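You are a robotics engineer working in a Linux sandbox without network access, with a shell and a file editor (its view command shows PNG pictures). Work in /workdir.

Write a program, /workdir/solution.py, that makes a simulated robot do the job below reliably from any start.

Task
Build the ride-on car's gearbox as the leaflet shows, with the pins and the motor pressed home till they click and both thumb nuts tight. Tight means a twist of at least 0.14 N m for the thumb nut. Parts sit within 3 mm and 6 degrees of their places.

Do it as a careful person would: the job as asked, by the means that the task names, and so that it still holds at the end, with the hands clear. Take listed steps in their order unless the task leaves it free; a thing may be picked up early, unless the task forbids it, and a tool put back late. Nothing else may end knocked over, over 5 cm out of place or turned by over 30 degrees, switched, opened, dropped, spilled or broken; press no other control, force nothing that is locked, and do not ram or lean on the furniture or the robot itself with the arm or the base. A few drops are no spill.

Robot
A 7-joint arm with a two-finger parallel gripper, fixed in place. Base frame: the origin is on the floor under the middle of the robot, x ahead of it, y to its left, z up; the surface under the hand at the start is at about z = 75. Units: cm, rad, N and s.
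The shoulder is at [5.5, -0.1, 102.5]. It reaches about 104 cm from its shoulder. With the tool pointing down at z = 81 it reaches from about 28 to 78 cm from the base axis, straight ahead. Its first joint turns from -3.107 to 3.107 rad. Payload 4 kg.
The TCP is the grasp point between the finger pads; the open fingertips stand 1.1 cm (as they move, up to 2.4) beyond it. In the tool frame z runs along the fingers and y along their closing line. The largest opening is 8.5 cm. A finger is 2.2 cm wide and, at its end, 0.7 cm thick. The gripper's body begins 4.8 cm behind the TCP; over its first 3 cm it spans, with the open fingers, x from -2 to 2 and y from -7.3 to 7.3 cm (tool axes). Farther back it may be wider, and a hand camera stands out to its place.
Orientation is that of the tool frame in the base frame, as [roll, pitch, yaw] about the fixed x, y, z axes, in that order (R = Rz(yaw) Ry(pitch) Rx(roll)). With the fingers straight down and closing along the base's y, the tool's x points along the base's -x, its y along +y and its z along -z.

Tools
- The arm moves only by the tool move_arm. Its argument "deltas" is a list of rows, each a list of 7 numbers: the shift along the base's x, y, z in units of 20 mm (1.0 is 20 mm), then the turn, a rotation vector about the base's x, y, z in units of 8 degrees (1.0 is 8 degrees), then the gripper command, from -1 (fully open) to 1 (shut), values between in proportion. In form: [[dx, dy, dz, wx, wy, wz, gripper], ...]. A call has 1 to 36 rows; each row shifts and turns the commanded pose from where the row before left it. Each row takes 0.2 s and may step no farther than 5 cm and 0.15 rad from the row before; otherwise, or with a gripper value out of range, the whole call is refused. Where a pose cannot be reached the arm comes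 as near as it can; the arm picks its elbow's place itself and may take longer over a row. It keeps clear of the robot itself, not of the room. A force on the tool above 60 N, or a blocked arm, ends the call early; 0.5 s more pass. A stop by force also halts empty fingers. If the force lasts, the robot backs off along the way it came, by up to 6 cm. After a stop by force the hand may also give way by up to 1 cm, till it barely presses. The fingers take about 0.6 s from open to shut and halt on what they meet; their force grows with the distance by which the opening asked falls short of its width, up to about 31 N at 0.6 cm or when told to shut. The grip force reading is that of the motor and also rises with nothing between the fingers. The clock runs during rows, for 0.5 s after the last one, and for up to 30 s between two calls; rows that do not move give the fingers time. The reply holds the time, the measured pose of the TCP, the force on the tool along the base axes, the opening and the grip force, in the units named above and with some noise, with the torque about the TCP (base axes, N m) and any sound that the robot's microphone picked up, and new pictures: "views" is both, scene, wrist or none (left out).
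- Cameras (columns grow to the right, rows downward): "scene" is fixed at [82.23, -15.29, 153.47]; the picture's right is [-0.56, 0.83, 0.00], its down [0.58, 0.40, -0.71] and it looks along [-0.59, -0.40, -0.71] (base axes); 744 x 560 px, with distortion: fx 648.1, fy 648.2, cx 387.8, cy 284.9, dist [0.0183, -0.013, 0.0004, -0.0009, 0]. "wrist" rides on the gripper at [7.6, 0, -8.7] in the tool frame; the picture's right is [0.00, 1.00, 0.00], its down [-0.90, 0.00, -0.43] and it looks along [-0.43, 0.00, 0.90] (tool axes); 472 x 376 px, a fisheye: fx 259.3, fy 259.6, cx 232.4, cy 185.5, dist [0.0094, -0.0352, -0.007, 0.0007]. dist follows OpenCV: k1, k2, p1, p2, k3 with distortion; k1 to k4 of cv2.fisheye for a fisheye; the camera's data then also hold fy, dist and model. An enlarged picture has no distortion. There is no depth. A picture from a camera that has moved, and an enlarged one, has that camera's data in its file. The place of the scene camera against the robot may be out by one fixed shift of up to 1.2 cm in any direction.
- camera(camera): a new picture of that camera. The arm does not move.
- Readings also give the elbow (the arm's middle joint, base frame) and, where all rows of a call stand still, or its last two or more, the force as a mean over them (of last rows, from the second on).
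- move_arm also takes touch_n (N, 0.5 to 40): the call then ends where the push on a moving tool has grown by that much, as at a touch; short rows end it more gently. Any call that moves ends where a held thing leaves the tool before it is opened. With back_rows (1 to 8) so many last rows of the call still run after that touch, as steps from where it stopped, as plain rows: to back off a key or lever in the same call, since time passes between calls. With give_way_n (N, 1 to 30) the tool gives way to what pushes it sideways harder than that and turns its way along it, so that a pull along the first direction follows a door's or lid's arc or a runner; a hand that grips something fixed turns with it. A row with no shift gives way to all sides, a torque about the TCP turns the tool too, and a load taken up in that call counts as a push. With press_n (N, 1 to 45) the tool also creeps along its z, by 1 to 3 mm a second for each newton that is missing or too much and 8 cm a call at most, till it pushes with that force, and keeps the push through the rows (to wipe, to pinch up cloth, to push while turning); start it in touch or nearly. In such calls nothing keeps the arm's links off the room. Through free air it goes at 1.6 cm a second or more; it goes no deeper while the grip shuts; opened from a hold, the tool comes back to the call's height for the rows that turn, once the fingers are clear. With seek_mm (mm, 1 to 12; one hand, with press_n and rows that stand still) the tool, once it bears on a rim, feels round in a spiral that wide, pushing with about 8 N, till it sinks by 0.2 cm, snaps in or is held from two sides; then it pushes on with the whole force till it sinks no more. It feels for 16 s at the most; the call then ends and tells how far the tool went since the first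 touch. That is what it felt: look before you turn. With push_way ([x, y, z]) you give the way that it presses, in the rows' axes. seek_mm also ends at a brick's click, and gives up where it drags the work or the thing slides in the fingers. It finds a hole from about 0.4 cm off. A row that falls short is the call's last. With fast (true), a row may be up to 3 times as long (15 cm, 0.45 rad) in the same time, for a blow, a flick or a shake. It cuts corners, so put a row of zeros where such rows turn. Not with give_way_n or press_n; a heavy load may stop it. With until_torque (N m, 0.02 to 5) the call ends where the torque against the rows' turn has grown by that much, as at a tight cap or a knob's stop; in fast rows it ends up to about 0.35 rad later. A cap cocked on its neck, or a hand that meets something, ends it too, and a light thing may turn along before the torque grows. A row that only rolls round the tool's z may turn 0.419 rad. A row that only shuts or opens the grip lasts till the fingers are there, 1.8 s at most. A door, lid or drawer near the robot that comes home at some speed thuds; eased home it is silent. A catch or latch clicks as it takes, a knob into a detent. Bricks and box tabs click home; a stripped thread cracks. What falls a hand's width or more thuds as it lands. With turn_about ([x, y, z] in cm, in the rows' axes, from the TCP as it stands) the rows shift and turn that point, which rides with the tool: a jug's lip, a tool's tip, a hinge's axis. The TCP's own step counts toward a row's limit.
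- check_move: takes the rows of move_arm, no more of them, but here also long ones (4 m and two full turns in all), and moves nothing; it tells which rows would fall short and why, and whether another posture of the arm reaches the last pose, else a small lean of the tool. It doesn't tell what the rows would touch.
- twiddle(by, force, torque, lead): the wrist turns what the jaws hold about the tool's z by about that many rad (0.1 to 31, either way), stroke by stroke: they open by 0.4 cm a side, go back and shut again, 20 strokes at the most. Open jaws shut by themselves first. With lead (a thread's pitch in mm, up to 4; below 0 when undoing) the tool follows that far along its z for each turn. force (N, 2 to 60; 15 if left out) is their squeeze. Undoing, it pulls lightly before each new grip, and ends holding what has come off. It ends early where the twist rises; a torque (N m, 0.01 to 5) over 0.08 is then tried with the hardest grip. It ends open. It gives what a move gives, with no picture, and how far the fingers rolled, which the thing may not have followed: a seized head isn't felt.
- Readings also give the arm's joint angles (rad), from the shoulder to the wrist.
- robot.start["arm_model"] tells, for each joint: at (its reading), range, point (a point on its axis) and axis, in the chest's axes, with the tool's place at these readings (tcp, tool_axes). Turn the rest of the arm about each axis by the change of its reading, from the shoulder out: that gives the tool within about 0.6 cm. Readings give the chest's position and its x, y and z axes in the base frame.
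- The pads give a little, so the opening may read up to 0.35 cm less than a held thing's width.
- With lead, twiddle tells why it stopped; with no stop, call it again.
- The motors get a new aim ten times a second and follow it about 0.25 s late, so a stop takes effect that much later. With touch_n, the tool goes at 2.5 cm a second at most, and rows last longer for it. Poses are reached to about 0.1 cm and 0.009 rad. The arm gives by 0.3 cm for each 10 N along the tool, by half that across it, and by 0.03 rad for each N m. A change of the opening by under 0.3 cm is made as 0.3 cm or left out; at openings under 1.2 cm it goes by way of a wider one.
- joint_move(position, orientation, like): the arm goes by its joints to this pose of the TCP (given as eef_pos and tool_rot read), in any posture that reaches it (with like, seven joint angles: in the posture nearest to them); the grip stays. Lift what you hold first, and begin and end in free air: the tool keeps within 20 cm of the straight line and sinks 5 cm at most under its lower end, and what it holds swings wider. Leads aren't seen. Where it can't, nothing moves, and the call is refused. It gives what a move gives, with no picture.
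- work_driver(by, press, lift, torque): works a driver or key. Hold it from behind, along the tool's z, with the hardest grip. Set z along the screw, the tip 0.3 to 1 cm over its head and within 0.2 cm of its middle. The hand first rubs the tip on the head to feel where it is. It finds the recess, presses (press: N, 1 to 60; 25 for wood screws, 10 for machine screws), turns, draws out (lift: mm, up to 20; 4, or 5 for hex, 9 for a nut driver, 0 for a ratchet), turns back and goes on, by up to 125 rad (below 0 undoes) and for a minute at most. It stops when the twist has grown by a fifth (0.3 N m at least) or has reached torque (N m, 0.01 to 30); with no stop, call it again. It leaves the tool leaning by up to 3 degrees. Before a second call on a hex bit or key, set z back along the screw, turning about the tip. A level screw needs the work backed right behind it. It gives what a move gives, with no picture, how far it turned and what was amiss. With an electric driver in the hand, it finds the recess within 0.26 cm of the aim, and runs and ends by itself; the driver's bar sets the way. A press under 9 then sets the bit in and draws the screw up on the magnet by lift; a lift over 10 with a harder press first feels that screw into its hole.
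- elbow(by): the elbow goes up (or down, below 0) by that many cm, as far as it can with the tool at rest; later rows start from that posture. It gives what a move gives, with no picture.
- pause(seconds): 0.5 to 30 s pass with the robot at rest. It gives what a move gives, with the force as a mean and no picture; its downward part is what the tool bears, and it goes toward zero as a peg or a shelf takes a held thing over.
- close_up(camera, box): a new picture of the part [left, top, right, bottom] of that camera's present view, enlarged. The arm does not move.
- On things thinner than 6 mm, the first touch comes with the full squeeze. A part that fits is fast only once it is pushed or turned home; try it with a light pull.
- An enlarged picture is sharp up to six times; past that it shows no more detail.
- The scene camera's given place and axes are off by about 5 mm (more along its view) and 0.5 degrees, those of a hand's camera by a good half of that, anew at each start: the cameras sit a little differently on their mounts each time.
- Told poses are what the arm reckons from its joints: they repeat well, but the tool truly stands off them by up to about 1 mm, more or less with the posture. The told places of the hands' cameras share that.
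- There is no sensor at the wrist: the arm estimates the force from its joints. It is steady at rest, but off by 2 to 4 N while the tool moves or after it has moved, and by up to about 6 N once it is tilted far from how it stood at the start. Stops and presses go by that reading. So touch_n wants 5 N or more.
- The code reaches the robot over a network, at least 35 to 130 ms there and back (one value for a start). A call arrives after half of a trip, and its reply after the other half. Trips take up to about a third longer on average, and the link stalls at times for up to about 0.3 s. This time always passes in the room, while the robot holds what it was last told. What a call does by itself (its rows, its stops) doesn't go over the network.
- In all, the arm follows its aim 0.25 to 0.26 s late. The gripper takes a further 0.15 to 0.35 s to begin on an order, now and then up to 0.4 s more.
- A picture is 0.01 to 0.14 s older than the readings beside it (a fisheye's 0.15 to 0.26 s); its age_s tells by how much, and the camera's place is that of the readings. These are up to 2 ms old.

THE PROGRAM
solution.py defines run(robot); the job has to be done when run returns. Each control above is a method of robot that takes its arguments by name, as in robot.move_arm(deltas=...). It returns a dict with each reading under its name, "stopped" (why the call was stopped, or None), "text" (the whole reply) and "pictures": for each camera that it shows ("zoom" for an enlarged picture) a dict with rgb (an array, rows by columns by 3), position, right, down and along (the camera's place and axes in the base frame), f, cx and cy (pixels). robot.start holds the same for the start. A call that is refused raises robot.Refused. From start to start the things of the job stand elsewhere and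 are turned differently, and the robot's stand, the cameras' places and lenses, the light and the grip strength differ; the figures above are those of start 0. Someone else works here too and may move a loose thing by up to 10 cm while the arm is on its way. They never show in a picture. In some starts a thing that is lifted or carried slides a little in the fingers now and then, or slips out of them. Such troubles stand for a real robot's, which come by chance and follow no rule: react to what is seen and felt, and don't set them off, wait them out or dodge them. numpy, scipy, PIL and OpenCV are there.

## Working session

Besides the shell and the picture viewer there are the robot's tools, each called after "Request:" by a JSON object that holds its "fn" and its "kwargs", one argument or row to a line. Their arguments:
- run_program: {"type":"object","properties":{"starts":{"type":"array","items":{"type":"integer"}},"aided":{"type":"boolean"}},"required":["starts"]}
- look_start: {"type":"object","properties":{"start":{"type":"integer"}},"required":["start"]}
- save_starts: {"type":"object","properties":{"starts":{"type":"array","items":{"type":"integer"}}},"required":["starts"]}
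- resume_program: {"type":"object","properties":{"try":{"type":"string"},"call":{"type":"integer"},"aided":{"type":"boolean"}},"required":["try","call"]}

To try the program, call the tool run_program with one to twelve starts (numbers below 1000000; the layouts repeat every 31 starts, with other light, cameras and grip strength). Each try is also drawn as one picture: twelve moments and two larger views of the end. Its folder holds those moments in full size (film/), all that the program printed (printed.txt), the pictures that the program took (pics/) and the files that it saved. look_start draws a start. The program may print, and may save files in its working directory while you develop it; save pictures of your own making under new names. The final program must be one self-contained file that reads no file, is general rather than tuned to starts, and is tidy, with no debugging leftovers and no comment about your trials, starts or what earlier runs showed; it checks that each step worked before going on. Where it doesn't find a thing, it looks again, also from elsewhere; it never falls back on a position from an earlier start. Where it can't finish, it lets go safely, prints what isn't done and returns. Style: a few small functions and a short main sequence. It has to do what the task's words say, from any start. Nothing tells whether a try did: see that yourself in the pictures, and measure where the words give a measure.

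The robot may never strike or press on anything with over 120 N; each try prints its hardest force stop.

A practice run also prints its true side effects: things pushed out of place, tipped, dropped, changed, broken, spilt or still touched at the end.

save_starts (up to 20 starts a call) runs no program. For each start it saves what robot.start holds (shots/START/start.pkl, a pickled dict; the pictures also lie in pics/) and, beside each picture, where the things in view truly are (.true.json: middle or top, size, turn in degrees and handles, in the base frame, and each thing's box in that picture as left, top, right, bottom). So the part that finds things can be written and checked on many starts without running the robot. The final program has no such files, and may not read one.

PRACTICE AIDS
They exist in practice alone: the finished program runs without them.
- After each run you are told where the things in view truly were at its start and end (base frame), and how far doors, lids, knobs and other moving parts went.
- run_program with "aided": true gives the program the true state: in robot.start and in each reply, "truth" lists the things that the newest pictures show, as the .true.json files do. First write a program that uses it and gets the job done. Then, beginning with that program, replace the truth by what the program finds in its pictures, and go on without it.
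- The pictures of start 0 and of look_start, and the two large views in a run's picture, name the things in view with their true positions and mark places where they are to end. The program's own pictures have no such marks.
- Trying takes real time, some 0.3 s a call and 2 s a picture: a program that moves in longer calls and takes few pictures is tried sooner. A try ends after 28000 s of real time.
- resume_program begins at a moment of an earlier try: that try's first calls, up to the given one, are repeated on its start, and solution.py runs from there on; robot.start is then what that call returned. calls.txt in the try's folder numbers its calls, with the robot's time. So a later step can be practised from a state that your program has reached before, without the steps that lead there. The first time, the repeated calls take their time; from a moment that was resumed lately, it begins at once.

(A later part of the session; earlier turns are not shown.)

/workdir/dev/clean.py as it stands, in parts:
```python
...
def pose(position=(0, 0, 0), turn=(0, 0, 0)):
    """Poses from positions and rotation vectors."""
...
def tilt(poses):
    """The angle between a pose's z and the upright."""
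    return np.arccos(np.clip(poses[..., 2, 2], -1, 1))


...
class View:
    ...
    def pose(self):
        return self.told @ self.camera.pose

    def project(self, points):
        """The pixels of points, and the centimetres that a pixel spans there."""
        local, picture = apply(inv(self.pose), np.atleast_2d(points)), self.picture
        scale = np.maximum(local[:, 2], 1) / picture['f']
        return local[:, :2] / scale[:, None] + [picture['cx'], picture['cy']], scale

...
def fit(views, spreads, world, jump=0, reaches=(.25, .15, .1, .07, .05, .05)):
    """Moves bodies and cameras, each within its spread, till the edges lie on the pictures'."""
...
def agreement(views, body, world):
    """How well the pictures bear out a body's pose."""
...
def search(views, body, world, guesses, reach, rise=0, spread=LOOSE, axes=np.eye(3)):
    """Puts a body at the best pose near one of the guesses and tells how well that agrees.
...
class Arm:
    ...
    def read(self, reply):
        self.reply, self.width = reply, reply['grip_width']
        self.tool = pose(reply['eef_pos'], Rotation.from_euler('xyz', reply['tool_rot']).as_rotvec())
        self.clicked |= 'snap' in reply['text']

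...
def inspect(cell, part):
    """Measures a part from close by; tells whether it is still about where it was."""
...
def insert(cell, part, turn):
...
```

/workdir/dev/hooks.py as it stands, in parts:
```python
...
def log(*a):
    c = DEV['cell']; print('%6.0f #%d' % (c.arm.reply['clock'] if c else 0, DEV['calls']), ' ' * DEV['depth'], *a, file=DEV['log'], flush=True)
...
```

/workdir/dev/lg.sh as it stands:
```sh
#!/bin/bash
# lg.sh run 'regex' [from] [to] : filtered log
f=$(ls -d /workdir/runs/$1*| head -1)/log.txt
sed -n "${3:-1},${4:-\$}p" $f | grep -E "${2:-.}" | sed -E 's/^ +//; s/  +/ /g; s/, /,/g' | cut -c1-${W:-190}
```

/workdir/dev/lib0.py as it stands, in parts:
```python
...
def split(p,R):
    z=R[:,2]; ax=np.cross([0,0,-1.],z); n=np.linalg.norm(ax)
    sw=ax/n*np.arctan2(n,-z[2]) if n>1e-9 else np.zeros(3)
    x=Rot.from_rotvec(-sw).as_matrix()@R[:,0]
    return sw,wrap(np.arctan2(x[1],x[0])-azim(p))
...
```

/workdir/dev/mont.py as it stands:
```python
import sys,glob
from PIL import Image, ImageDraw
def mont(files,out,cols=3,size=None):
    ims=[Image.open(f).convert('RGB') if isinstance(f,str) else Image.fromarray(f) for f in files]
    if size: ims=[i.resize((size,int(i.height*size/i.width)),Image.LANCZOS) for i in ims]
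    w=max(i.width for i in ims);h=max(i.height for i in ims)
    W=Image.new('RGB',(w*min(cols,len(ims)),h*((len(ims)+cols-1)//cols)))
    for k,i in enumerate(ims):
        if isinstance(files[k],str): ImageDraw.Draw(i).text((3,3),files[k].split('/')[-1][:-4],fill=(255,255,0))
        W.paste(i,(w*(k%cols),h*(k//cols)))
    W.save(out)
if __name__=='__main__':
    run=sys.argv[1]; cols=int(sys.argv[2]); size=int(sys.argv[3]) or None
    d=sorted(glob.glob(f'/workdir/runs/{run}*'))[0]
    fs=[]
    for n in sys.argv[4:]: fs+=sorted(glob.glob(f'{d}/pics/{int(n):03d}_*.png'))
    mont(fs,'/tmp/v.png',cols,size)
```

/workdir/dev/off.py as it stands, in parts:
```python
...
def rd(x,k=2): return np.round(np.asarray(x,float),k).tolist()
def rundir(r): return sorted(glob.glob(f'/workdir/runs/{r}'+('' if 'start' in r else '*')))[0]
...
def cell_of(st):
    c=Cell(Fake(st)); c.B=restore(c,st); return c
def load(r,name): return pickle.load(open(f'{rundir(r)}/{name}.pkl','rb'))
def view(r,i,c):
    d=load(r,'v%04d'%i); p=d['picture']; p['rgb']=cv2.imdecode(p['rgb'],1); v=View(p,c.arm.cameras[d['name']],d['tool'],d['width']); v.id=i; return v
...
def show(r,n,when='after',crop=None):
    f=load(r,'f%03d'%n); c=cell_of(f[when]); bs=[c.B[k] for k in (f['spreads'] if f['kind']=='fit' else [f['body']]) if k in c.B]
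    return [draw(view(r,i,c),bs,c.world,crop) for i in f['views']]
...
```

Request:
{"fn": "run_program", "kwargs": {
  "starts": [0,2,3,5,6,7,8,9,11,13,15,19],
  "aided": true
}}

```text
start 0: the program ran to its end; ended at 242 s after 141 calls; force stops 0; side effects: none; picture: runs/018_start0/film.png
truly, at the start (base frame, cm): output gear middle [3.8, -67.6, 77.4], turned 161.0 degrees; blue gear middle [-2.8, -44.1, 76.5], turned 141.0 degrees; orange gear middle [13.7, -45.1, 77.7], turned 161.0 degrees; green gear middle [13.9, -55.6, 77.6], turned -42.0 degrees; gearbox cover middle [60.7, -61.4, 78.8], turned 93.0 degrees; steel pin middle [58.2, -49.3, 79.0], turned 180.0 degrees; steel pin middle [54.8, -49.3, 79.0], turned 180.0 degrees; steel pin middle [51.4, -49.3, 79.0], turned 180.0 degrees; steel pin middle [48.0, -49.3, 79.0], turned 180.0 degrees; thumb nut middle [30.7, -46.4, 77.0], turned -28.0 degrees; thumb nut middle [46.2, -41.7, 77.0], turned -146.0 degrees; drive motor middle [51.0, -66.9, 79.7], turned 54.0 degrees; gearbox case middle [31.9, -55.5, 79.9], turned 180.0 degrees; gearbox job board middle [32.0, -55.5, 77.1], turned 180.0 degrees; toy gearbox leaflet middle [15.2, -83.2, 88.3], turned -180.0 degrees
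truly, at the end (base frame, cm): output gear middle [3.8, -67.6, 77.4], turned 161.0 degrees; blue gear middle [-2.8, -44.1, 76.5], turned 141.0 degrees; orange gear middle [13.7, -45.1, 77.7], turned 161.0 degrees; green gear middle [13.9, -55.6, 77.6], turned -42.0 degrees; gearbox cover middle [60.7, -61.4, 78.8], turned 93.0 degrees; steel pin middle [58.2, -49.3, 79.0], turned 180.0 degrees; steel pin middle [54.8, -49.3, 79.0], turned 180.0 degrees; steel pin middle [51.4, -49.3, 79.0], turned 180.0 degrees; steel pin middle [48.0, -49.3, 79.0], turned 180.0 degrees; thumb nut middle [30.7, -46.4, 77.0], turned -28.0 degrees; thumb nut middle [46.2, -41.7, 77.0], turned -146.0 degrees; drive motor middle [51.0, -66.9, 79.7], turned 54.0 degrees; gearbox case middle [31.9, -55.5, 79.9], turned 180.0 degrees; gearbox job board middle [32.0, -55.5, 77.1], turned 180.0 degrees; screwdriver middle [56.3, -74.3, 75.8], turned -160.0 degrees; test button middle [42.0, -80.0, 77.0], slid to -0.0 (shut 0.0, open 0.3)
truly, parts that move: test button slides from 0 (shut) to 3 (open) mm: -0 at the start, -0 to -0 on the way, -0 at the end

start 2: the program ran to its end; ended at 247 s after 143 calls; force stops 0; side effects: none; picture: runs/018_start2/film.png
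truly, at the start (base frame, cm): output gear middle [47.7, -53.0, 77.4], turned 43.0 degrees; blue gear middle [40.1, -23.5, 76.4], turned 90.0 degrees; orange gear middle [51.6, -35.1, 77.7], turned -157.0 degrees; green gear middle [33.4, -30.2, 76.3], turned 89.0 degrees; gearbox cover middle [86.5, -17.2, 79.0], turned -29.0 degrees; steel pin middle [76.0, -0.8, 79.0], turned -135.0 degrees; steel pin middle [73.6, -3.2, 79.0], turned -135.0 degrees; steel pin middle [71.2, -5.6, 79.0], turned -135.0 degrees; steel pin middle [68.8, -8.0, 79.0], turned -135.0 degrees; thumb nut middle [49.4, -18.3, 77.0], turned 60.0 degrees; thumb nut middle [75.5, -5.5, 77.0], turned -90.0 degrees; drive motor middle [77.3, -26.4, 79.7], turned 35.0 degrees
truly, at the end (base frame, cm): blue gear middle [40.1, -23.5, 76.4], turned 90.0 degrees; green gear middle [33.4, -30.2, 76.3], turned 89.0 degrees; gearbox cover middle [86.5, -17.2, 79.0], turned -29.0 degrees; steel pin middle [76.0, -0.8, 79.0], turned -135.0 degrees; steel pin middle [73.6, -3.2, 79.0], turned -135.0 degrees; steel pin middle [71.2, -5.6, 79.0], turned -135.0 degrees; steel pin middle [68.8, -8.0, 79.0], turned -135.0 degrees; thumb nut middle [49.4, -18.3, 77.0], turned 60.0 degrees; thumb nut middle [75.5, -5.5, 77.0], turned -90.0 degrees; drive motor middle [77.3, -26.4, 79.7], turned 35.0 degrees; gearbox case middle [61.8, -23.7, 79.9], turned -135.0 degrees; gearbox job board middle [61.9, -23.7, 77.1], turned -135.0 degrees; screwdriver middle [92.3, -19.7, 75.8], turned -115.0 degrees; test button middle [86.3, -33.9, 77.0], slid to -0.0 (shut 0.0, open 0.3); duster middle [107.5, -4.2, 75.3], its own corners [[106.0, 6.5, 75.1], [105.6, 6.0, 75.3], [106.0, 5.8, 75.4], [106.4, 5.8, 75.6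]], 27% lying open; battery tester middle [89.1, -36.8, 76.5], turned -135.0 degrees
truly, parts that move: test button slides from 0 (shut) to 3 (open) mm: -0 at the start, -0 to -0 on the way, -0 at the end; tester spring slides from 0 (shut) to 3 (open) mm: -0 at the start, -0 to -0 on the way, -0 at the end

start 3: the program ran to its end; ended at 241 s after 141 calls; force stops 0; side effects: none; picture: runs/018_start3/film.png
truly, at the start (base frame, cm): output gear middle [37.3, -40.0, 77.1], turned 62.0 degrees; blue gear middle [50.8, -22.8, 77.7], turned 47.0 degrees; orange gear middle [58.3, -31.8, 77.7], turned 55.0 degrees; green gear middle [61.9, -12.2, 77.6], turned 49.0 degrees; gearbox cover middle [89.6, -7.8, 78.8], turned -78.0 degrees; steel pin middle [79.5, 2.8, 79.0], turned -135.0 degrees; steel pin middle [77.1, 0.4, 79.0], turned -135.0 degrees; steel pin middle [74.7, -2.0, 79.0], turned -135.0 degrees; steel pin middle [72.3, -4.4, 79.0], turned -135.0 degrees; thumb nut middle [63.4, -5.1, 77.0], turned -154.0 degrees; thumb nut middle [75.1, -10.0, 77.0], turned 93.0 degrees; drive motor middle [56.4, -9.7, 79.7], turned 37.0 degrees; gearbox case middle [65.3, -20.2, 79.9], turned -135.0 degrees; gearbox job board middle [65.4, -20.1, 77.1], turned -135.0 degrees
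truly, at the end (base frame, cm): output gear middle [37.3, -40.0, 77.1], turned 62.0 degrees; orange gear middle [58.3, -31.8, 77.7], turned 55.0 degrees; green gear middle [61.9, -12.2, 77.6], turned 49.0 degrees; gearbox cover middle [89.6, -7.8, 78.8], turned -78.0 degrees; steel pin middle [79.5, 2.8, 79.0], turned -135.0 degrees; steel pin middle [77.1, 0.4, 79.0], turned -135.0 degrees; steel pin middle [74.7, -2.0, 79.0], turned -135.0 degrees; steel pin middle [72.3, -4.4, 79.0], turned -135.0 degrees; thumb nut middle [63.4, -5.1, 77.0], turned -154.0 degrees; thumb nut middle [75.1, -10.0, 77.0], turned 93.0 degrees; drive motor middle [56.4, -9.7, 79.7], turned 37.0 degrees; gearbox case middle [65.3, -20.2, 79.9], turned -135.0 degrees; gearbox job board middle [65.4, -20.1, 77.1], turned -135.0 degrees; screwdriver middle [95.9, -16.2, 75.8], turned -115.0 degrees; test button middle [89.8, -30.4, 77.0], slid to -0.0 (shut 0.0, open 0.3); battery tester middle [92.6, -33.2, 76.5], turned -135.0 degrees
truly, parts that move: test button slides from 0 (shut) to 3 (open) mm: -0 at the start, -0 to -0 on the way, -0 at the end

start 5: the program ran to its end; ended at 244 s after 143 calls; force stops 0; side effects: none; picture: runs/018_start5/film.png
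truly, at the start (base frame, cm): output gear middle [34.6, -41.4, 77.4], turned 119.0 degrees; blue gear middle [41.2, -22.7, 76.4], turned -99.0 degrees; orange gear middle [39.5, -50.7, 76.4], turned -36.0 degrees; green gear middle [50.0, -36.5, 77.6], turned -62.0 degrees; gearbox cover middle [88.3, -12.1, 79.0], turned 126.0 degrees; steel pin middle [76.0, -0.8, 79.0], turned -135.0 degrees; steel pin middle [73.6, -3.2, 79.0], turned -135.0 degrees; steel pin middle [71.2, -5.6, 79.0], turned -135.0 degrees; steel pin middle [68.8, -8.0, 79.0], turned -135.0 degrees; thumb nut middle [56.2, -17.9, 77.0], turned 136.0 degrees; thumb nut middle [75.3, -27.9, 77.0], turned 85.0 degrees; drive motor middle [69.8, -39.5, 77.6], turned 117.0 degrees
truly, at the end (base frame, cm): output gear middle [34.6, -41.4, 77.4], turned 119.0 degrees; blue gear middle [41.2, -22.7, 76.4], turned -99.0 degrees; orange gear middle [39.5, -50.7, 76.4], turned -36.0 degrees; green gear middle [50.0, -36.5, 77.6], turned -62.0 degrees; gearbox cover middle [88.3, -12.1, 79.0], turned 126.0 degrees; steel pin middle [76.0, -0.8, 79.0], turned -135.0 degrees; steel pin middle [73.6, -3.2, 79.0], turned -135.0 degrees; steel pin middle [71.2, -5.6, 79.0], turned -135.0 degrees; steel pin middle [68.8, -8.0, 79.0], turned -135.0 degrees; thumb nut middle [75.3, -27.9, 77.0], turned 85.0 degrees; drive motor middle [69.8, -39.5, 77.6], turned 117.0 degrees; gearbox case middle [61.8, -23.7, 79.9], turned -135.0 degrees; gearbox job board middle [61.9, -23.7, 77.1], turned -135.0 degrees; screwdriver middle [92.3, -19.7, 75.8], turned -115.0 degrees; test button middle [86.3, -33.9, 77.0], slid to -0.0 (shut 0.0, open 0.3); battery tester middle [89.1, -36.8, 76.5], turned -135.0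 degrees
truly, parts that move: test button slides from 0 (shut) to 3 (open) mm: -0 at the start, -0 to -0 on the way, -0 at the end

start 6: the program ran to its end; ended at 244 s after 140 calls; force stops 0; side effects: none; picture: runs/018_start6/film.png
truly, at the start (base frame, cm): output gear middle [46.5, -52.8, 77.4], turned -28.0 degrees; blue gear middle [49.2, -40.4, 77.7], turned 102.0 degrees; orange gear middle [63.7, -47.0, 77.7], turned -109.0 degrees; green gear middle [53.2, -25.0, 77.6], turned -154.0 degrees; gearbox cover middle [96.1, -14.1, 78.6], turned -53.0 degrees; steel pin middle [79.6, -4.3, 79.0], turned -135.0 degrees; steel pin middle [77.1, -6.7, 79.0], turned -135.0 degrees; steel pin middle [74.7, -9.1, 79.0], turned -135.0 degrees; steel pin middle [72.3, -11.5, 79.0], turned -135.0 degrees; thumb nut middle [65.0, -15.3, 77.0], turned -33.0 degrees; thumb nut middle [59.9, -20.3, 77.0], turned -176.0 degrees; drive motor middle [42.5, -45.0, 79.7], turned -94.0 degrees
truly, at the end (base frame, cm): output gear middle [46.5, -52.8, 77.4], turned -28.0 degrees; blue gear middle [49.2, -40.4, 77.7], turned 102.0 degrees; orange gear middle [63.7, -47.0, 77.7], turned -109.0 degrees; green gear middle [53.2, -25.0, 77.6], turned -154.0 degrees; gearbox cover middle [96.1, -14.1, 78.6], turned -53.0 degrees; steel pin middle [79.6, -4.3, 79.0], turned -135.0 degrees; steel pin middle [77.1, -6.7, 79.0], turned -135.0 degrees; steel pin middle [74.7, -9.1, 79.0], turned -135.0 degrees; steel pin middle [72.3, -11.5, 79.0], turned -135.0 degrees; thumb nut middle [59.9, -20.3, 77.0], turned -176.0 degrees; drive motor middle [42.5, -45.0, 79.7], turned -94.0 degrees; gearbox case middle [65.3, -27.3, 79.9], turned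 -135.0 degrees; gearbox job board middle [65.4, -27.2, 77.1], turned -135.0 degrees; screwdriver middle [95.9, -23.2, 75.8], turned -115.0 degrees; test button middle [89.8, -37.5, 77.0], slid to -0.0 (shut 0.0, open 0.3); duster middle [111.0, -7.8, 75.3], its own corners [[109.6, 3.0, 75.1], [109.1, 2.5, 75.3], [109.5, 2.3, 75.4], [110.0, 2.3, 75.6]], 27% lying open
truly, parts that move: test button slides from 0 (shut) to 3 (open) mm: -0 at the start, -0 to -0 on the way, -0 at the end

start 7: the program ran to its end; ended at 257 s after 143 calls; force stops 0; side effects: none; picture: runs/018_start7/film.png
truly, at the start (base frame, cm): output gear middle [36.2, -46.1, 77.1], turned -124.0 degrees; blue gear middle [29.2, -33.3, 77.7], turned 161.0 degrees; orange gear middle [28.6, -13.9, 76.4], turned 124.0 degrees; green gear middle [24.6, -24.2, 77.6], turned -71.0 degrees; gearbox cover middle [71.3, -11.9, 78.8], turned 41.0 degrees; steel pin middle [65.4, 9.8, 79.0], turned -135.0 degrees; steel pin middle [63.0, 7.4, 79.0], turned -135.0 degrees; steel pin middle [60.6, 5.0, 79.0], turned -135.0 degrees; steel pin middle [58.2, 2.6, 79.0], turned -135.0 degrees; thumb nut middle [36.1, -11.0, 77.0], turned -44.0 degrees; thumb nut middle [68.2, 19.2, 75.6], turned 104.0 degrees; drive motor middle [47.8, -4.2, 79.7], turned -77.0 degrees; gearbox case middle [51.2, -13.1, 79.9], turned -135.0 degrees; gearbox job board middle [51.3, -13.1, 77.1], turned -135.0 degrees
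truly, at the end (base frame, cm): output gear middle [36.2, -46.1, 77.1], turned -124.0 degrees; blue gear middle [29.2, -33.3, 77.7], turned 161.0 degrees; orange gear middle [28.6, -13.9, 76.4], turned 124.0 degrees; green gear middle [24.6, -24.2, 77.6], turned -71.0 degrees; gearbox cover middle [71.3, -11.9, 78.8], turned 41.0 degrees; steel pin middle [65.4, 9.8, 79.0], turned -135.0 degrees; steel pin middle [63.0, 7.4, 79.0], turned -135.0 degrees; steel pin middle [60.6, 5.0, 79.0], turned -135.0 degrees; steel pin middle [58.2, 2.6, 79.0], turned -135.0 degrees; thumb nut middle [36.1, -11.0, 77.0], turned -44.0 degrees; thumb nut middle [68.2, 19.2, 75.6], turned 104.0 degrees; drive motor middle [47.8, -4.2, 79.7], turned -77.0 degrees; gearbox case middle [51.2, -13.1, 79.9], turned -135.0 degrees; gearbox job board middle [51.3, -13.1, 77.1], turned -135.0 degrees; screwdriver middle [81.7, -9.1, 75.8], turned -115.0 degrees; test button middle [75.7, -23.3, 77.0], slid to -0.0 (shut 0.0, open 0.3)
truly, parts that move: test button slides from 0 (shut) to 3 (open) mm: -0 at the start, -0 to -0 on the way, -0 at the end; tester spring slides from 0 (shut) to 3 (open) mm: -0 at the start, -0 to -0 on the way, -0 at the end

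start 8: the program ran to its end; ended at 260 s after 143 calls; force stops 0; side effects: none; picture: runs/018_start8/film.png
truly, at the start (base frame, cm): output gear middle [41.1, -43.3, 77.2], turned 133.0 degrees; blue gear middle [53.3, -2.8, 76.5], turned 130.0 degrees; orange gear middle [49.6, -13.3, 77.7], turned 13.0 degrees; green gear middle [28.6, -32.3, 76.3], turned 118.0 degrees; gearbox cover middle [86.9, 0.8, 78.8], turned 117.0 degrees; steel pin middle [76.0, 6.3, 79.0], turned -135.0 degrees; steel pin middle [73.6, 3.9, 79.0], turned -135.0 degrees; steel pin middle [71.2, 1.5, 79.0], turned -135.0 degrees; steel pin middle [68.8, -0.9, 79.0], turned -135.0 degrees; thumb nut middle [54.1, -25.7, 77.0], turned -176.0 degrees; thumb nut middle [80.8, -22.0, 75.6], turned -44.0 degrees; drive motor middle [40.5, -21.6, 79.7], turned -57.0 degrees; gearbox case middle [61.8, -16.7, 79.9], turned -135.0 degrees; gearbox job board middle [61.9, -16.6, 77.1], turned -135.0 degrees
truly, at the end (base frame, cm): output gear middle [41.1, -43.3, 77.2], turned 133.0 degrees; blue gear middle [53.3, -2.8, 76.5], turned 130.0 degrees; orange gear middle [49.6, -13.3, 77.7], turned 13.0 degrees; green gear middle [28.6, -32.3, 76.3], turned 118.0 degrees; gearbox cover middle [86.9, 0.8, 78.8], turned 117.0 degrees; steel pin middle [76.0, 6.3, 79.0], turned -135.0 degrees; steel pin middle [73.6, 3.9, 79.0], turned -135.0 degrees; steel pin middle [71.2, 1.5, 79.0], turned -135.0 degrees; steel pin middle [68.8, -0.9, 79.0], turned -135.0 degrees; thumb nut middle [54.1, -25.7, 77.0], turned -176.0 degrees; thumb nut middle [80.8, -22.0, 75.6], turned -44.0 degrees; drive motor middle [40.5, -21.6, 79.7], turned -57.0 degrees; gearbox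 case middle [61.8, -16.7, 79.9], turned -135.0 degrees; gearbox job board middle [61.9, -16.6, 77.1], turned -135.0 degrees; screwdriver middle [92.3, -12.6, 75.8], turned -115.0 degrees; test button middle [86.3, -26.9, 77.0], slid to -0.0 (shut 0.0, open 0.3)
truly, parts that move: test button slides from 0 (shut) to 3 (open) mm: -0 at the start, -0 to -0 on the way, -0 at the end

start 9: the program ran to its end; ended at 262 s after 147 calls; force stops 0; side effects: none; picture: runs/018_start9/film.png
truly, at the start (base frame, cm): output gear middle [45.8, -50.5, 77.4], turned 113.0 degrees; blue gear middle [39.2, -28.0, 77.7], turned 55.0 degrees; orange gear middle [68.0, -31.1, 77.7], turned -114.0 degrees; green gear middle [53.5, -14.9, 77.6], turned 6.0 degrees; gearbox cover middle [87.2, -15.0, 79.0], turned 141.0 degrees; steel pin middle [76.0, -0.8, 79.0], turned -135.0 degrees; steel pin middle [73.6, -3.2, 79.0], turned -135.0 degrees; steel pin middle [71.2, -5.6, 79.0], turned -135.0 degrees; steel pin middle [68.8, -8.0, 79.0], turned -135.0 degrees; thumb nut middle [80.8, -1.4, 77.0], turned -91.0 degrees; thumb nut middle [43.3, -21.1, 76.0], turned -153.0 degrees; drive motor middle [47.9, -36.0, 79.7], turned 153.0 degrees
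truly, at the end (base frame, cm): output gear middle [45.8, -50.5, 77.4], turned 113.0 degrees; blue gear middle [39.2, -28.0, 77.7], turned 55.0 degrees; orange gear middle [68.0, -31.1, 77.7], turned -114.0 degrees; green gear middle [53.5, -14.9, 77.6], turned 6.0 degrees; gearbox cover middle [87.2, -15.0, 79.0], turned 141.0 degrees; steel pin middle [76.0, -0.8, 79.0], turned -135.0 degrees; steel pin middle [73.6, -3.2, 79.0], turned -135.0 degrees; steel pin middle [71.2, -5.6, 79.0], turned -135.0 degrees; steel pin middle [68.8, -8.0, 79.0], turned -135.0 degrees; thumb nut middle [80.8, -1.4, 77.0], turned -91.0 degrees; thumb nut middle [43.3, -21.1, 76.0], turned -153.0 degrees; drive motor middle [47.9, -36.0, 79.7], turned 153.0 degrees; gearbox case middle [61.8, -23.8, 79.9], turned -135.0 degrees; gearbox job board middle [61.9, -23.7, 77.1], turned -135.0 degrees; screwdriver middle [92.3, -19.7, 75.8], turned -115.0 degrees; test button middle [86.3, -33.9, 77.0], slid to -0.0 (shut 0.0, open 0.3)
truly, parts that move: test button slides from 0 (shut) to 3 (open) mm: -0 at the start, -0 to -0 on the way, -0 at the end

start 11: the program ran to its end; ended at 259 s after 139 calls; force stops 0; side effects: none; picture: runs/018_start11/film.png
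truly, at the start (base frame, cm): output gear middle [5.6, -57.1, 77.4], turned -42.0 degrees; blue gear middle [39.7, -57.7, 77.7], turned -93.0 degrees; orange gear middle [45.7, -32.5, 77.7], turned 144.0 degrees; green gear middle [18.2, -41.7, 77.6], turned -58.0 degrees; gearbox cover middle [63.3, -52.7, 78.8], turned 89.0 degrees; steel pin middle [63.2, -39.3, 79.0], turned 180.0 degrees; steel pin middle [59.8, -39.3, 79.0], turned 180.0 degrees; steel pin middle [56.4, -39.3, 79.0], turned 180.0 degrees; steel pin middle [53.0, -39.3, 79.0], turned 180.0 degrees; thumb nut middle [55.6, -60.4, 76.0], turned -122.0 degrees; thumb nut middle [35.8, -31.7, 77.0], turned -130.0 degrees; drive motor middle [4.4, -35.3, 79.7], turned 144.0 degrees; toy gearbox leaflet middle [20.0, -73.0, 88.3], turned 180.0 degrees; gearbox case middle [36.9, -45.5, 79.9], turned 180.0 degrees; gearbox job board middle [37.0, -45.5, 77.1], turned 180.0 degrees
truly, at the end (base frame, cm): output gear middle [5.6, -57.1, 77.4], turned -42.0 degrees; blue gear middle [39.7, -57.7, 77.7], turned -93.0 degrees; orange gear middle [45.7, -32.5, 77.7], turned 144.0 degrees; green gear middle [18.2, -41.7, 77.6], turned -58.0 degrees; gearbox cover middle [63.3, -52.7, 78.8], turned 89.0 degrees; steel pin middle [63.2, -39.3, 79.0], turned 180.0 degrees; steel pin middle [59.8, -39.3, 79.0], turned 180.0 degrees; steel pin middle [56.4, -39.3, 79.0], turned 180.0 degrees; steel pin middle [53.0, -39.3, 79.0], turned 180.0 degrees; thumb nut middle [55.6, -60.4, 76.0], turned -122.0 degrees; thumb nut middle [35.8, -31.7, 77.0], turned -130.0 degrees; drive motor middle [4.4, -35.3, 79.7], turned 144.0 degrees; gearbox case middle [36.9, -45.5, 79.9], turned 180.0 degrees; gearbox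 job board middle [37.0, -45.5, 77.1], turned 180.0 degrees; screwdriver middle [61.3, -64.3, 75.8], turned -160.0 degrees; test button middle [47.0, -70.0, 77.0], slid to -0.0 (shut 0.0, open 0.3)
truly, parts that move: test button slides from 0 (shut) to 3 (open) mm: -0 at the start, -0 to -0 on the way, -0 at the end

start 13: the program ran to its end; ended at 258 s after 145 calls; force stops 0; side effects: none; picture: runs/018_start13/film.png
truly, at the start (base frame, cm): output gear middle [46.2, -52.7, 77.4], turned 64.0 degrees; blue gear middle [73.4, -27.0, 77.7], turned -97.0 degrees; orange gear middle [52.8, -33.7, 77.7], turned 35.0 degrees; green gear middle [37.3, -43.8, 77.6], turned -63.0 degrees; gearbox cover middle [87.5, -5.6, 78.8], turned -47.0 degrees; steel pin middle [76.0, -0.8, 79.0], turned -135.0 degrees; steel pin middle [73.6, -3.2, 79.0], turned -135.0 degrees; steel pin middle [71.2, -5.6, 79.0], turned -135.0 degrees; steel pin middle [68.8, -8.0, 79.0], turned -135.0 degrees; thumb nut middle [44.2, -19.5, 76.1], turned 42.0 degrees; thumb nut middle [46.9, -28.4, 77.0], turned 23.0 degrees; drive motor middle [54.6, -17.5, 79.7], turned 66.0 degrees; gearbox case middle [61.8, -23.8, 79.9], turned -135.0 degrees; gearbox job board middle [61.9, -23.7, 77.1], turned -135.0 degrees
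truly, at the end (base frame, cm): output gear middle [46.2, -52.7, 77.4], turned 64.0 degrees; blue gear middle [73.4, -27.0, 77.7], turned -97.0 degrees; orange gear middle [52.8, -33.7, 77.7], turned 35.0 degrees; green gear middle [37.3, -43.8, 77.6], turned -63.0 degrees; gearbox cover middle [87.5, -5.6, 78.8], turned -47.0 degrees; steel pin middle [76.0, -0.8, 79.0], turned -135.0 degrees; steel pin middle [73.6, -3.2, 79.0], turned -135.0 degrees; steel pin middle [71.2, -5.6, 79.0], turned -135.0 degrees; steel pin middle [68.8, -8.0, 79.0], turned -135.0 degrees; thumb nut middle [44.2, -19.5, 76.1], turned 42.0 degrees; thumb nut middle [46.9, -28.4, 77.0], turned 23.0 degrees; drive motor middle [54.6, -17.5, 79.7], turned 66.0 degrees; gearbox case middle [61.8, -23.8, 79.9], turned -135.0 degrees; gearbox job board middle [61.9, -23.7, 77.1], turned -135.0 degrees; screwdriver middle [92.3, -19.7, 75.8], turned -115.0 degrees; test button middle [86.3, -33.9, 77.0], slid to -0.0 (shut 0.0, open 0.3)
truly, parts that move: test button slides from 0 (shut) to 3 (open) mm: -0 at the start, -0 to -0 on the way, -0 at the end

start 15: the program ran to its end; ended at 255 s after 146 calls; force stops 0; side effects: none; picture: runs/018_start15/film.png
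truly, at the start (base frame, cm): output gear middle [6.4, -32.9, 77.4], turned -90.0 degrees; blue gear middle [2.1, -52.3, 76.4], turned 8.0 degrees; orange gear middle [23.2, -36.0, 77.7], turned 107.0 degrees; green gear middle [18.7, -58.6, 77.6], turned 153.0 degrees; gearbox cover middle [60.0, -60.3, 79.0], turned 165.0 degrees; steel pin middle [63.2, -39.3, 79.0], turned 180.0 degrees; steel pin middle [59.8, -39.3, 79.0], turned 180.0 degrees; steel pin middle [56.4, -39.3, 79.0], turned 180.0 degrees; steel pin middle [53.0, -39.3, 79.0], turned 180.0 degrees; thumb nut middle [43.1, -36.7, 77.0], turned -126.0 degrees; thumb nut middle [55.9, -30.0, 76.1], turned -180.0 degrees; drive motor middle [12.2, -58.3, 79.7], turned -20.0 degrees; gearbox case middle [36.9, -45.5, 79.9], turned 180.0 degrees; gearbox job board middle [37.0, -45.5, 77.1], turned 180.0 degrees
truly, at the end (base frame, cm): output gear middle [6.4, -32.9, 77.4], turned -90.0 degrees; orange gear middle [23.2, -36.0, 77.7], turned 107.0 degrees; gearbox cover middle [60.0, -60.3, 79.0], turned 165.0 degrees; steel pin middle [63.2, -39.3, 79.0], turned 180.0 degrees; steel pin middle [59.8, -39.3, 79.0], turned 180.0 degrees; steel pin middle [56.4, -39.3, 79.0], turned 180.0 degrees; steel pin middle [53.0, -39.3, 79.0], turned 180.0 degrees; thumb nut middle [43.1, -36.7, 77.0], turned -126.0 degrees; thumb nut middle [55.9, -30.0, 76.1], turned -180.0 degrees; drive motor middle [12.2, -58.3, 79.7], turned -20.0 degrees; gearbox case middle [36.9, -45.5, 79.9], turned 180.0 degrees; gearbox job board middle [37.0, -45.5, 77.1], turned 180.0 degrees; test button middle [47.0, -70.0, 77.0], slid to -0.0 (shut 0.0, open 0.3); battery tester middle [47.0, -74.0, 76.5], turned 180.0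 degrees; duster middle [83.0, -64.0, 75.3], its own corners [[89.5, -55.4, 75.1], [88.9, -55.4, 75.3], [89.0, -55.9, 75.4], [89.3, -56.2, 75.6]], 27% lying open
truly, parts that move: test button slides from 0 (shut) to 3 (open) mm: -0 at the start, -0 to -0 on the way, -0 at the end; tester spring slides from 0 (shut) to 3 (open) mm: -0 at the start, -0 to -0 on the way, -0 at the end

start 19: the program ran to its end; ended at 256 s after 144 calls; force stops 0; side effects: none; picture: runs/018_start19/film.png
truly, at the start (base frame, cm): output gear middle [48.0, -33.3, 77.4], turned 37.0 degrees; blue gear middle [32.9, -40.7, 77.7], turned 53.0 degrees; orange gear middle [27.9, -35.5, 77.7], turned -81.0 degrees; green gear middle [40.8, -44.8, 77.6], turned -137.0 degrees; gearbox cover middle [80.5, -3.8, 78.8], turned 37.0 degrees; steel pin middle [72.5, 2.8, 79.0], turned -135.0 degrees; steel pin middle [70.1, 0.4, 79.0], turned -135.0 degrees; steel pin middle [67.7, -2.0, 79.0], turned -135.0 degrees; steel pin middle [65.3, -4.4, 79.0], turned -135.0 degrees; thumb nut middle [42.1, -19.3, 77.0], turned 49.0 degrees; thumb nut middle [67.9, -9.6, 77.0], turned 53.0 degrees; drive motor middle [65.0, -38.0, 77.9], turned -60.0 degrees; gearbox case middle [58.3, -20.2, 79.9], turned -135.0 degrees; gearbox job board middle [58.3, -20.1, 77.1], turned -135.0 degrees
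truly, at the end (base frame, cm): output gear middle [48.0, -33.3, 77.4], turned 37.0 degrees; blue gear middle [32.9, -40.7, 77.7], turned 53.0 degrees; orange gear middle [27.9, -35.5, 77.7], turned -81.0 degrees; green gear middle [40.8, -44.8, 77.6], turned -137.0 degrees; gearbox cover middle [80.5, -3.8, 78.8], turned 37.0 degrees; steel pin middle [72.5, 2.8, 79.0], turned -135.0 degrees; steel pin middle [70.1, 0.4, 79.0], turned -135.0 degrees; steel pin middle [67.7, -2.0, 79.0], turned -135.0 degrees; steel pin middle [65.3, -4.4, 79.0], turned -135.0 degrees; thumb nut middle [42.1, -19.3, 77.0], turned 49.0 degrees; thumb nut middle [67.9, -9.6, 77.0], turned 53.0 degrees; drive motor middle [65.0, -38.0, 77.9], turned -60.0 degrees; gearbox case middle [58.3, -20.2, 79.9], turned -135.0 degrees; gearbox job board middle [58.3, -20.1, 77.1], turned -135.0 degrees; screwdriver middle [88.8, -16.2, 75.8], turned -115.0 degrees; duster middle [103.9, -0.7, 75.3], its own corners [[102.5, 10.0, 75.1], [102.0, 9.5, 75.3], [102.4, 9.4, 75.4], [102.9, 9.3, 75.6]], 27% lying open
truly, parts that move: test button slides from 0 (shut) to 3 (open) mm: -0 at the start, -0 to -0 on the way, -0 at the end
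```

```bash
cd /workdir; for d in runs/018_*; do echo $d $(grep -cE 'measure_case True' $d/log.txt) $(grep -E 'failed|no truth|SETBACK|end,' $d/log.txt | cut -c1-80 | tr '\n' ';' | sed -E 's/ +/ /g; s/TODO.*//'); done; cat > /tmp/t2.py <<'E'
import sys; sys.path.insert(0,'/workdir/dev')
from off import *
ims=[]
for r,p in (('018_start8','thumb nut 1'),('018_start8','thumb nut 2'),('018_start9','thumb nut 2'),('018_start13','thumb nut 1')):
    D=load(r,'data'); c=cell_of(D['state']); d=D['parts'][p]; print(d['truth'])
    for i in [d['A'][0],d['A'][3]]+d['B']+d['C']+d['S']:
        v=view(r,i,c); (u,),(s,)=v.project(np.array(d['truth']['centre'])); h=int(2/s)
        ims.append(cv2.resize(cv2.getRectSubPix(v.picture['rgb'],(2*h,2*h),tuple(map(float,u))),(250,250),interpolation=cv2.INTER_CUBIC))
mont(ims,'/tmp/v.png',5,250)
E
python3 /tmp/t2.py
```

```text
runs/018_start0 1 242 #141 end, real 371 s
runs/018_start11 1 259 #139 end, real 389 s
runs/018_start13 1 258 #145 end, real 380 s
runs/018_start15 1 255 #146 end, real 385 s
runs/018_start19 1 256 #144 end, real 376 s
runs/018_start2 1 247 #143 end, real 378 s
runs/018_start3 1 241 #141 end, real 378 s
runs/018_start5 1 244 #143 end, real 379 s
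runs/018_start6 1 244 #140 end, real 369 s
runs/018_start7 1 257 #143 end, real 383 s
runs/018_start8 1 260 #143 end, real 378 s
runs/018_start9 1 262 #147 end, real 387 s
{'name': 'thumb nut', 'centre': [54.1, -25.7, 77.0], 'size': [2.2, 2.2, 1.3], 'yaw': -176.0, 'tilt': 0, 'foot_top_z': [76.4, 77.7]}
{'name': 'thumb nut', 'centre': [80.8, -22.0, 75.6], 'size': [2.2, 2.2, 1.3], 'yaw': -44.0, 'tilt': 180, 'foot_top_z': [75.0, 76.3]}
{'name': 'thumb nut', 'centre': [43.3, -21.1, 76.0], 'size': [2.2, 2.2, 1.3], 'yaw': -153.0, 'tilt': 44, 'foot_top_z': [74.5, 77.5]}
{'name': 'thumb nut', 'centre': [44.2, -19.5, 76.1], 'size': [2.2, 2.2, 1.3], 'yaw': 42.0, 'tilt': 90, 'foot_top_z': [74.7, 77.4]}
```

View /tmp/v.png

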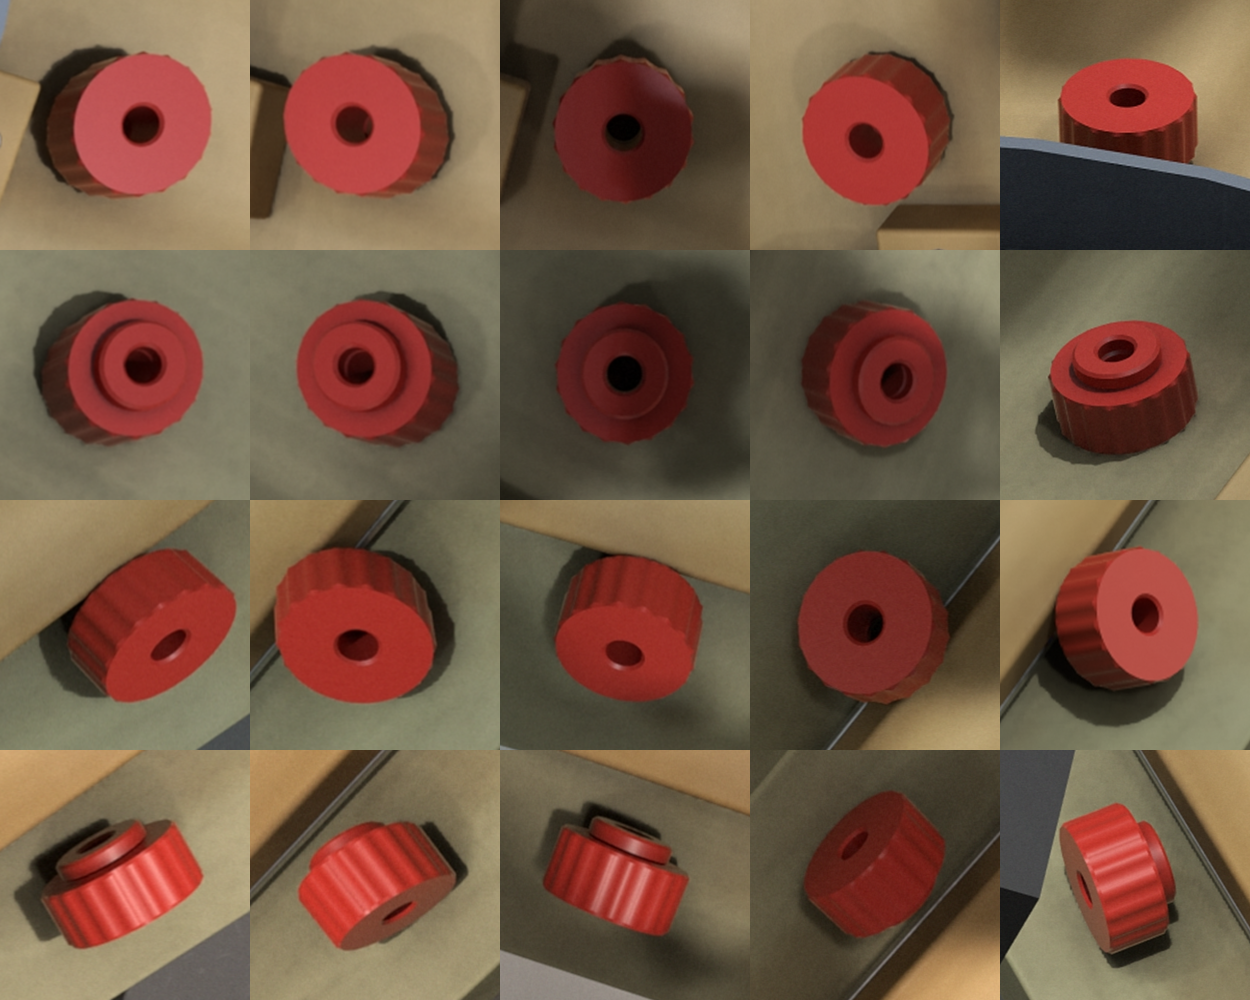

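```bash
cd /workdir; cat > dev/b_insp.py <<'E'
import sys; sys.path.insert(0,'/workdir/dev')
import os; os.environ['OMP_NUM_THREADS']='1'; os.environ['OPENBLAS_NUM_THREADS']='1'
from off import *
from multiprocessing import Pool
cv2.setNumThreads(1)
RUNS=[os.path.basename(d) for d in sorted(glob.glob('/workdir/runs/018_*'))]
def setup(r,name):
    D=load(r,'data'); c=cell_of(D['state']); d=D['parts'][name]; V={k:[view(r,i,c) for i in d[k]] for k in 'ABCS'}
    return c,c.B[name],d['truth'],V
def pickv(V,spec): 
    out=[]
    for s in spec.split(','): out+= V[s[0]][int(s[1]):int(s[1])+1] if len(s)>1 else V[s]
    return out
def job(a):
    r,name,spec=a; c,p,t,V=setup(r,name); views=pickv(V,spec); t0=time.time()
    spot=np.array(t['centre'])+np.random.default_rng(len(name)+len(r)).normal(0,.4,3)
    clean.look=lambda *a,**k: views; clean.views_round=lambda *a,**k: views; c.arm.zoom=lambda *a: []
    p.pose=pose(spot-p.shape.centre); ok=inspect(c,p)
    return r[9:],name,ok,agreement(views,p,c.world),p.centre-t['centre'],np.degrees(tilt(p.pose)),t['tilt'],time.time()-t0,p.pose
if __name__=='__main__':
    spec=sys.argv[1]; pat=sys.argv[2] if len(sys.argv)>2 else ''
    jobs=[(r,n,spec) for r in RUNS for n in load(r,'data')['parts'] if pat in n]
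    R=Pool(2).map(job,jobs,1); pickle.dump(R,open('/tmp/insp.pkl','wb'))
    for n in sorted({x[1].rstrip(' 12') for x in R}):
        X=[x for x in R if x[1].startswith(n)]; good=[x for x in X if abs(x[5]-x[6])<4 and norm(x[4])<.3 and x[2]]
        E=np.array([x[4] for x in good]) if good else np.zeros((1,3))
        print('%-12s %d/%d score min %.2f med %.2f  err mean %s sd %s tilt rms %.1f  %.1fs'%(n,len(good),len(X),min(x[3] for x in X),np.median([x[3] for x in X]),rd(E.mean(0)),rd(E.std(0)),np.sqrt(np.mean([(x[5]-x[6])**2 for x in good])),np.mean([x[7] for x in X])))
        for x in X:
            if not any(x is g for g in good): print('     BAD',x[0],x[1],x[2],'%.2f'%x[3],rd(x[4]),'tilt %.0f/%s'%x[5:7])
E
time python3 dev/b_insp.py A1,A2
```

```text
blue gear    11/12 score min 1.07 med 1.20  err mean [0.03, 0.01, -0.03] sd [0.05, 0.04, 0.05] tilt rms 0.4  2.3s
     BAD 9 blue gear True 1.12 [-0.1, 0.01, 0.65] tilt 0/0
cover        10/12 score min 1.24 med 1.63  err mean [0.03, 0.04, -0.03] sd [0.06, 0.05, 0.05] tilt rms 0.8  1.8s
     BAD 6 cover True 1.24 [0.23, 0.18, 0.04] tilt 4/12
     BAD 9 cover True 1.60 [-0.11, -0.07, 0.5] tilt 0/2
green gear   9/12 score min 0.78 med 0.91  err mean [0.02, 0.0, -0.04] sd [0.05, 0.04, 0.03] tilt rms 0.6  2.7s
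     BAD 19 green gear True 0.94 [0.12, 0.32, -0.18] tilt 12/0
     BAD 5 green gear True 0.89 [0.05, 0.17, -0.25] tilt 14/0
     BAD 9 green gear True 0.92 [-0.06, -0.03, 0.59] tilt 0/0
motor        11/12 score min 1.02 med 1.57  err mean [0.04, 0.01, -0.05] sd [0.06, 0.05, 0.04] tilt rms 0.2  3.2s
     BAD 9 motor True 1.67 [-0.14, 0.05, 0.54] tilt 0/0
orange gear  9/12 score min 0.68 med 0.84  err mean [0.03, 0.0, -0.05] sd [0.06, 0.03, 0.06] tilt rms 0.1  2.5s
     BAD 2 orange gear True 0.91 [0.04, 0.06, -0.38] tilt 0/0
     BAD 6 orange gear True 0.68 [0.01, 0.11, -1.04] tilt 4/0
     BAD 9 orange gear True 0.83 [-0.08, -0.01, -0.51] tilt 0/0
output gear  11/12 score min 1.21 med 1.37  err mean [0.02, 0.02, -0.07] sd [0.05, 0.05, 0.04] tilt rms 0.2  2.1s
     BAD 9 output gear True 1.41 [-0.06, 0.09, 0.54] tilt 0/0
pin          11/12 score min 0.45 med 1.10  err mean [0.03, 0.05, -0.08] sd [0.06, 0.08, 0.06] tilt rms 0.1  1.7s
     BAD 9 pin 1 False 0.45 [1.37, -1.77, -1.88] tilt 59/0
thumb nut    22/24 score min 1.27 med 1.59  err mean [0.03, 0.02, -0.04] sd [0.06, 0.05, 0.05] tilt rms 0.3  4.5s
     BAD 9 thumb nut 1 True 1.76 [-0.2, -0.08, 0.59] tilt 0/0
     BAD 9 thumb nut 2 True 1.56 [-0.09, -0.12, 0.55] tilt 43/44
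real	2m35.170s
user	5m5.011s
sys	0m1.767s
```

```bash
cd /workdir; for d in runs/018_*; do echo ${d:9} $(grep -E 'measure_case' $d/log.txt | cut -c25- | tr -d ' ') $(grep -E 'fit.*wrist' $d/log.txt | sed -E 's/.* a(\[[^]]*\]).*/\1/' | tr -d ' '); done; dev/lg.sh 018_start9 'fit|search' | cut -c1-200
```

```text
start0 True[31.87,-55.49,76.39]t0.0y-179.9he[0.224,-0.147,-0.091,-0.002,-0.006,-0.002] [1.61,1.65,1.68,1.71]
start11 True[36.89,-45.48,76.42]t0.0y-179.8he[-0.17,0.212,0.318,-0.002,-0.006,-0.002] [1.53,1.54,1.65,1.8]
start13 True[61.86,-23.72,76.38]t0.0y-134.9he[0.028,-0.236,-0.299,-0.002,0.003,-0.001] [1.53,1.56,1.6,1.64]
start15 True[36.94,-45.53,76.39]t0.0y179.7he[0.011,0.285,0.06,-0.004,0.0,0.0] [1.68,1.63,1.66,1.79]
start19 True[58.29,-20.14,76.38]t0.0y-134.5he[0.183,0.219,-0.474,0.006,0.005,0.001] [1.55,1.66,1.7,1.76]
start2 True[61.79,-23.71,76.4]t0.0y-135.0he[0.514,-0.355,-0.104,0.001,0.004,-0.002] [1.4,1.53,1.62,1.66]
start3 True[65.37,-20.23,76.39]t0.0y-134.9he[0.039,-0.181,-0.506,-0.005,0.001,0.004] [1.65,1.64,1.74,1.81]
start5 True[61.97,-23.65,76.42]t0.0y-134.6he[-0.115,-0.266,0.061,-0.003,0.003,-0.002] [1.56,1.65,1.71,1.71]
start6 True[65.37,-27.25,76.42]t0.0y-135.1he[0.025,-0.003,0.286,0.003,0.003,0.002] [1.45,1.49,1.58,1.41]
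start7 True[51.24,-13.15,76.42]t0.0y-134.8he[0.075,-0.135,0.321,-0.0,-0.001,-0.001] [1.74,1.61,1.68,1.77]
start8 True[61.79,-16.64,76.41]t0.0y-135.0he[0.012,-0.296,-0.024,-0.0,-0.001,-0.001] [1.67,1.57,1.66,1.74]
start9 True[61.8,-23.93,76.4]t0.0y-135.2he[-0.274,0.398,-0.06,-0.002,-0.005,-0.002] [1.41,1.34,1.35,1.51]
2 #2 search1 case [2] score 1.63 [62.63,-23.77,76.4] t0.0 y-133.9 2.2s
2 #2 search2 case [2] score 1.60 [62.57,-23.71,76.4] t0.0 y-135.9 2.1s
2 #2 search3 case [2] score 0.35 [56.67,14.42,76.4] t0.0 y-132.5 2.0s
2 #2 search4 case [2] score 0.38 [37.66,17.0,76.4] t0.0 y-137.8 2.5s
2 #2 search5 case [2] score 0.25 [-13.29,-33.24,76.4] t0.0 y-143.0 1.6s
2 #2 search6 case [2] score 0.22 [-25.97,-59.98,76.4] t0.0 y-156.4 1.7s
2 #2 search7 case [2] score 0.64 [-8.51,-57.69,76.4] t0.0 y-123.2 1.6s
2 #2 search8 case [2] score 0.35 [51.41,-46.46,76.4] t0.0 y37.2 1.0s
21 #5 search9 case [5] score 1.52 [62.02,-24.42,76.41] t0.0 y-135.2 0.6s
43 #13 fit10 [5,7,11,13] case d[-0.22,0.49,-0.01] r0.0 a[1.41,1.34,1.35,1.51] | wrist d[-0.27,0.4,-0.06] r0.4
59 #22 fit11 [15,18,20,22] board d[0.12,0.14,0.01] r0.2
59 #24 fit12 [23,24] case d[-0.0,0.0,0.0] r0.0 a[1.77,1.78] | scene d[-0.14,-0.3,0.5] r0.5
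59 #24 search13 leaflet [23,15,18,20,22] score 0.83 [17.5,17.94,-0.64] t61.4 y0.0 0.3s
```

```bash
cd /workdir; cat > /tmp/t2.py <<'E'
import sys; sys.path.insert(0,'/workdir/dev')
from off import *
import re
r='018_start9'
n=int(re.search(r'fit(\d+).*wrist',open(rundir(r)+'/log.txt').read()).group(1))
ims=show(r,n)
for rr,p in (('018_start6','orange gear'),('018_start19','green gear')):
    D=load(rr,'data'); c=cell_of(D['state']); d=D['parts'][p]
    for i in [d['A'][1]]+d['S']:
        v=view(rr,i,c); (u,),(s,)=v.project(np.array(d['truth']['centre'])); h=int(3/s)
        ims.append(cv2.resize(cv2.getRectSubPix(v.picture['rgb'],(2*h,2*h),tuple(map(float,u))),(472,472),interpolation=cv2.INTER_CUBIC))
mont(ims,'/tmp/v.png',4,380)
E
python3 /tmp/t2.py
```

```text
(no output)
```

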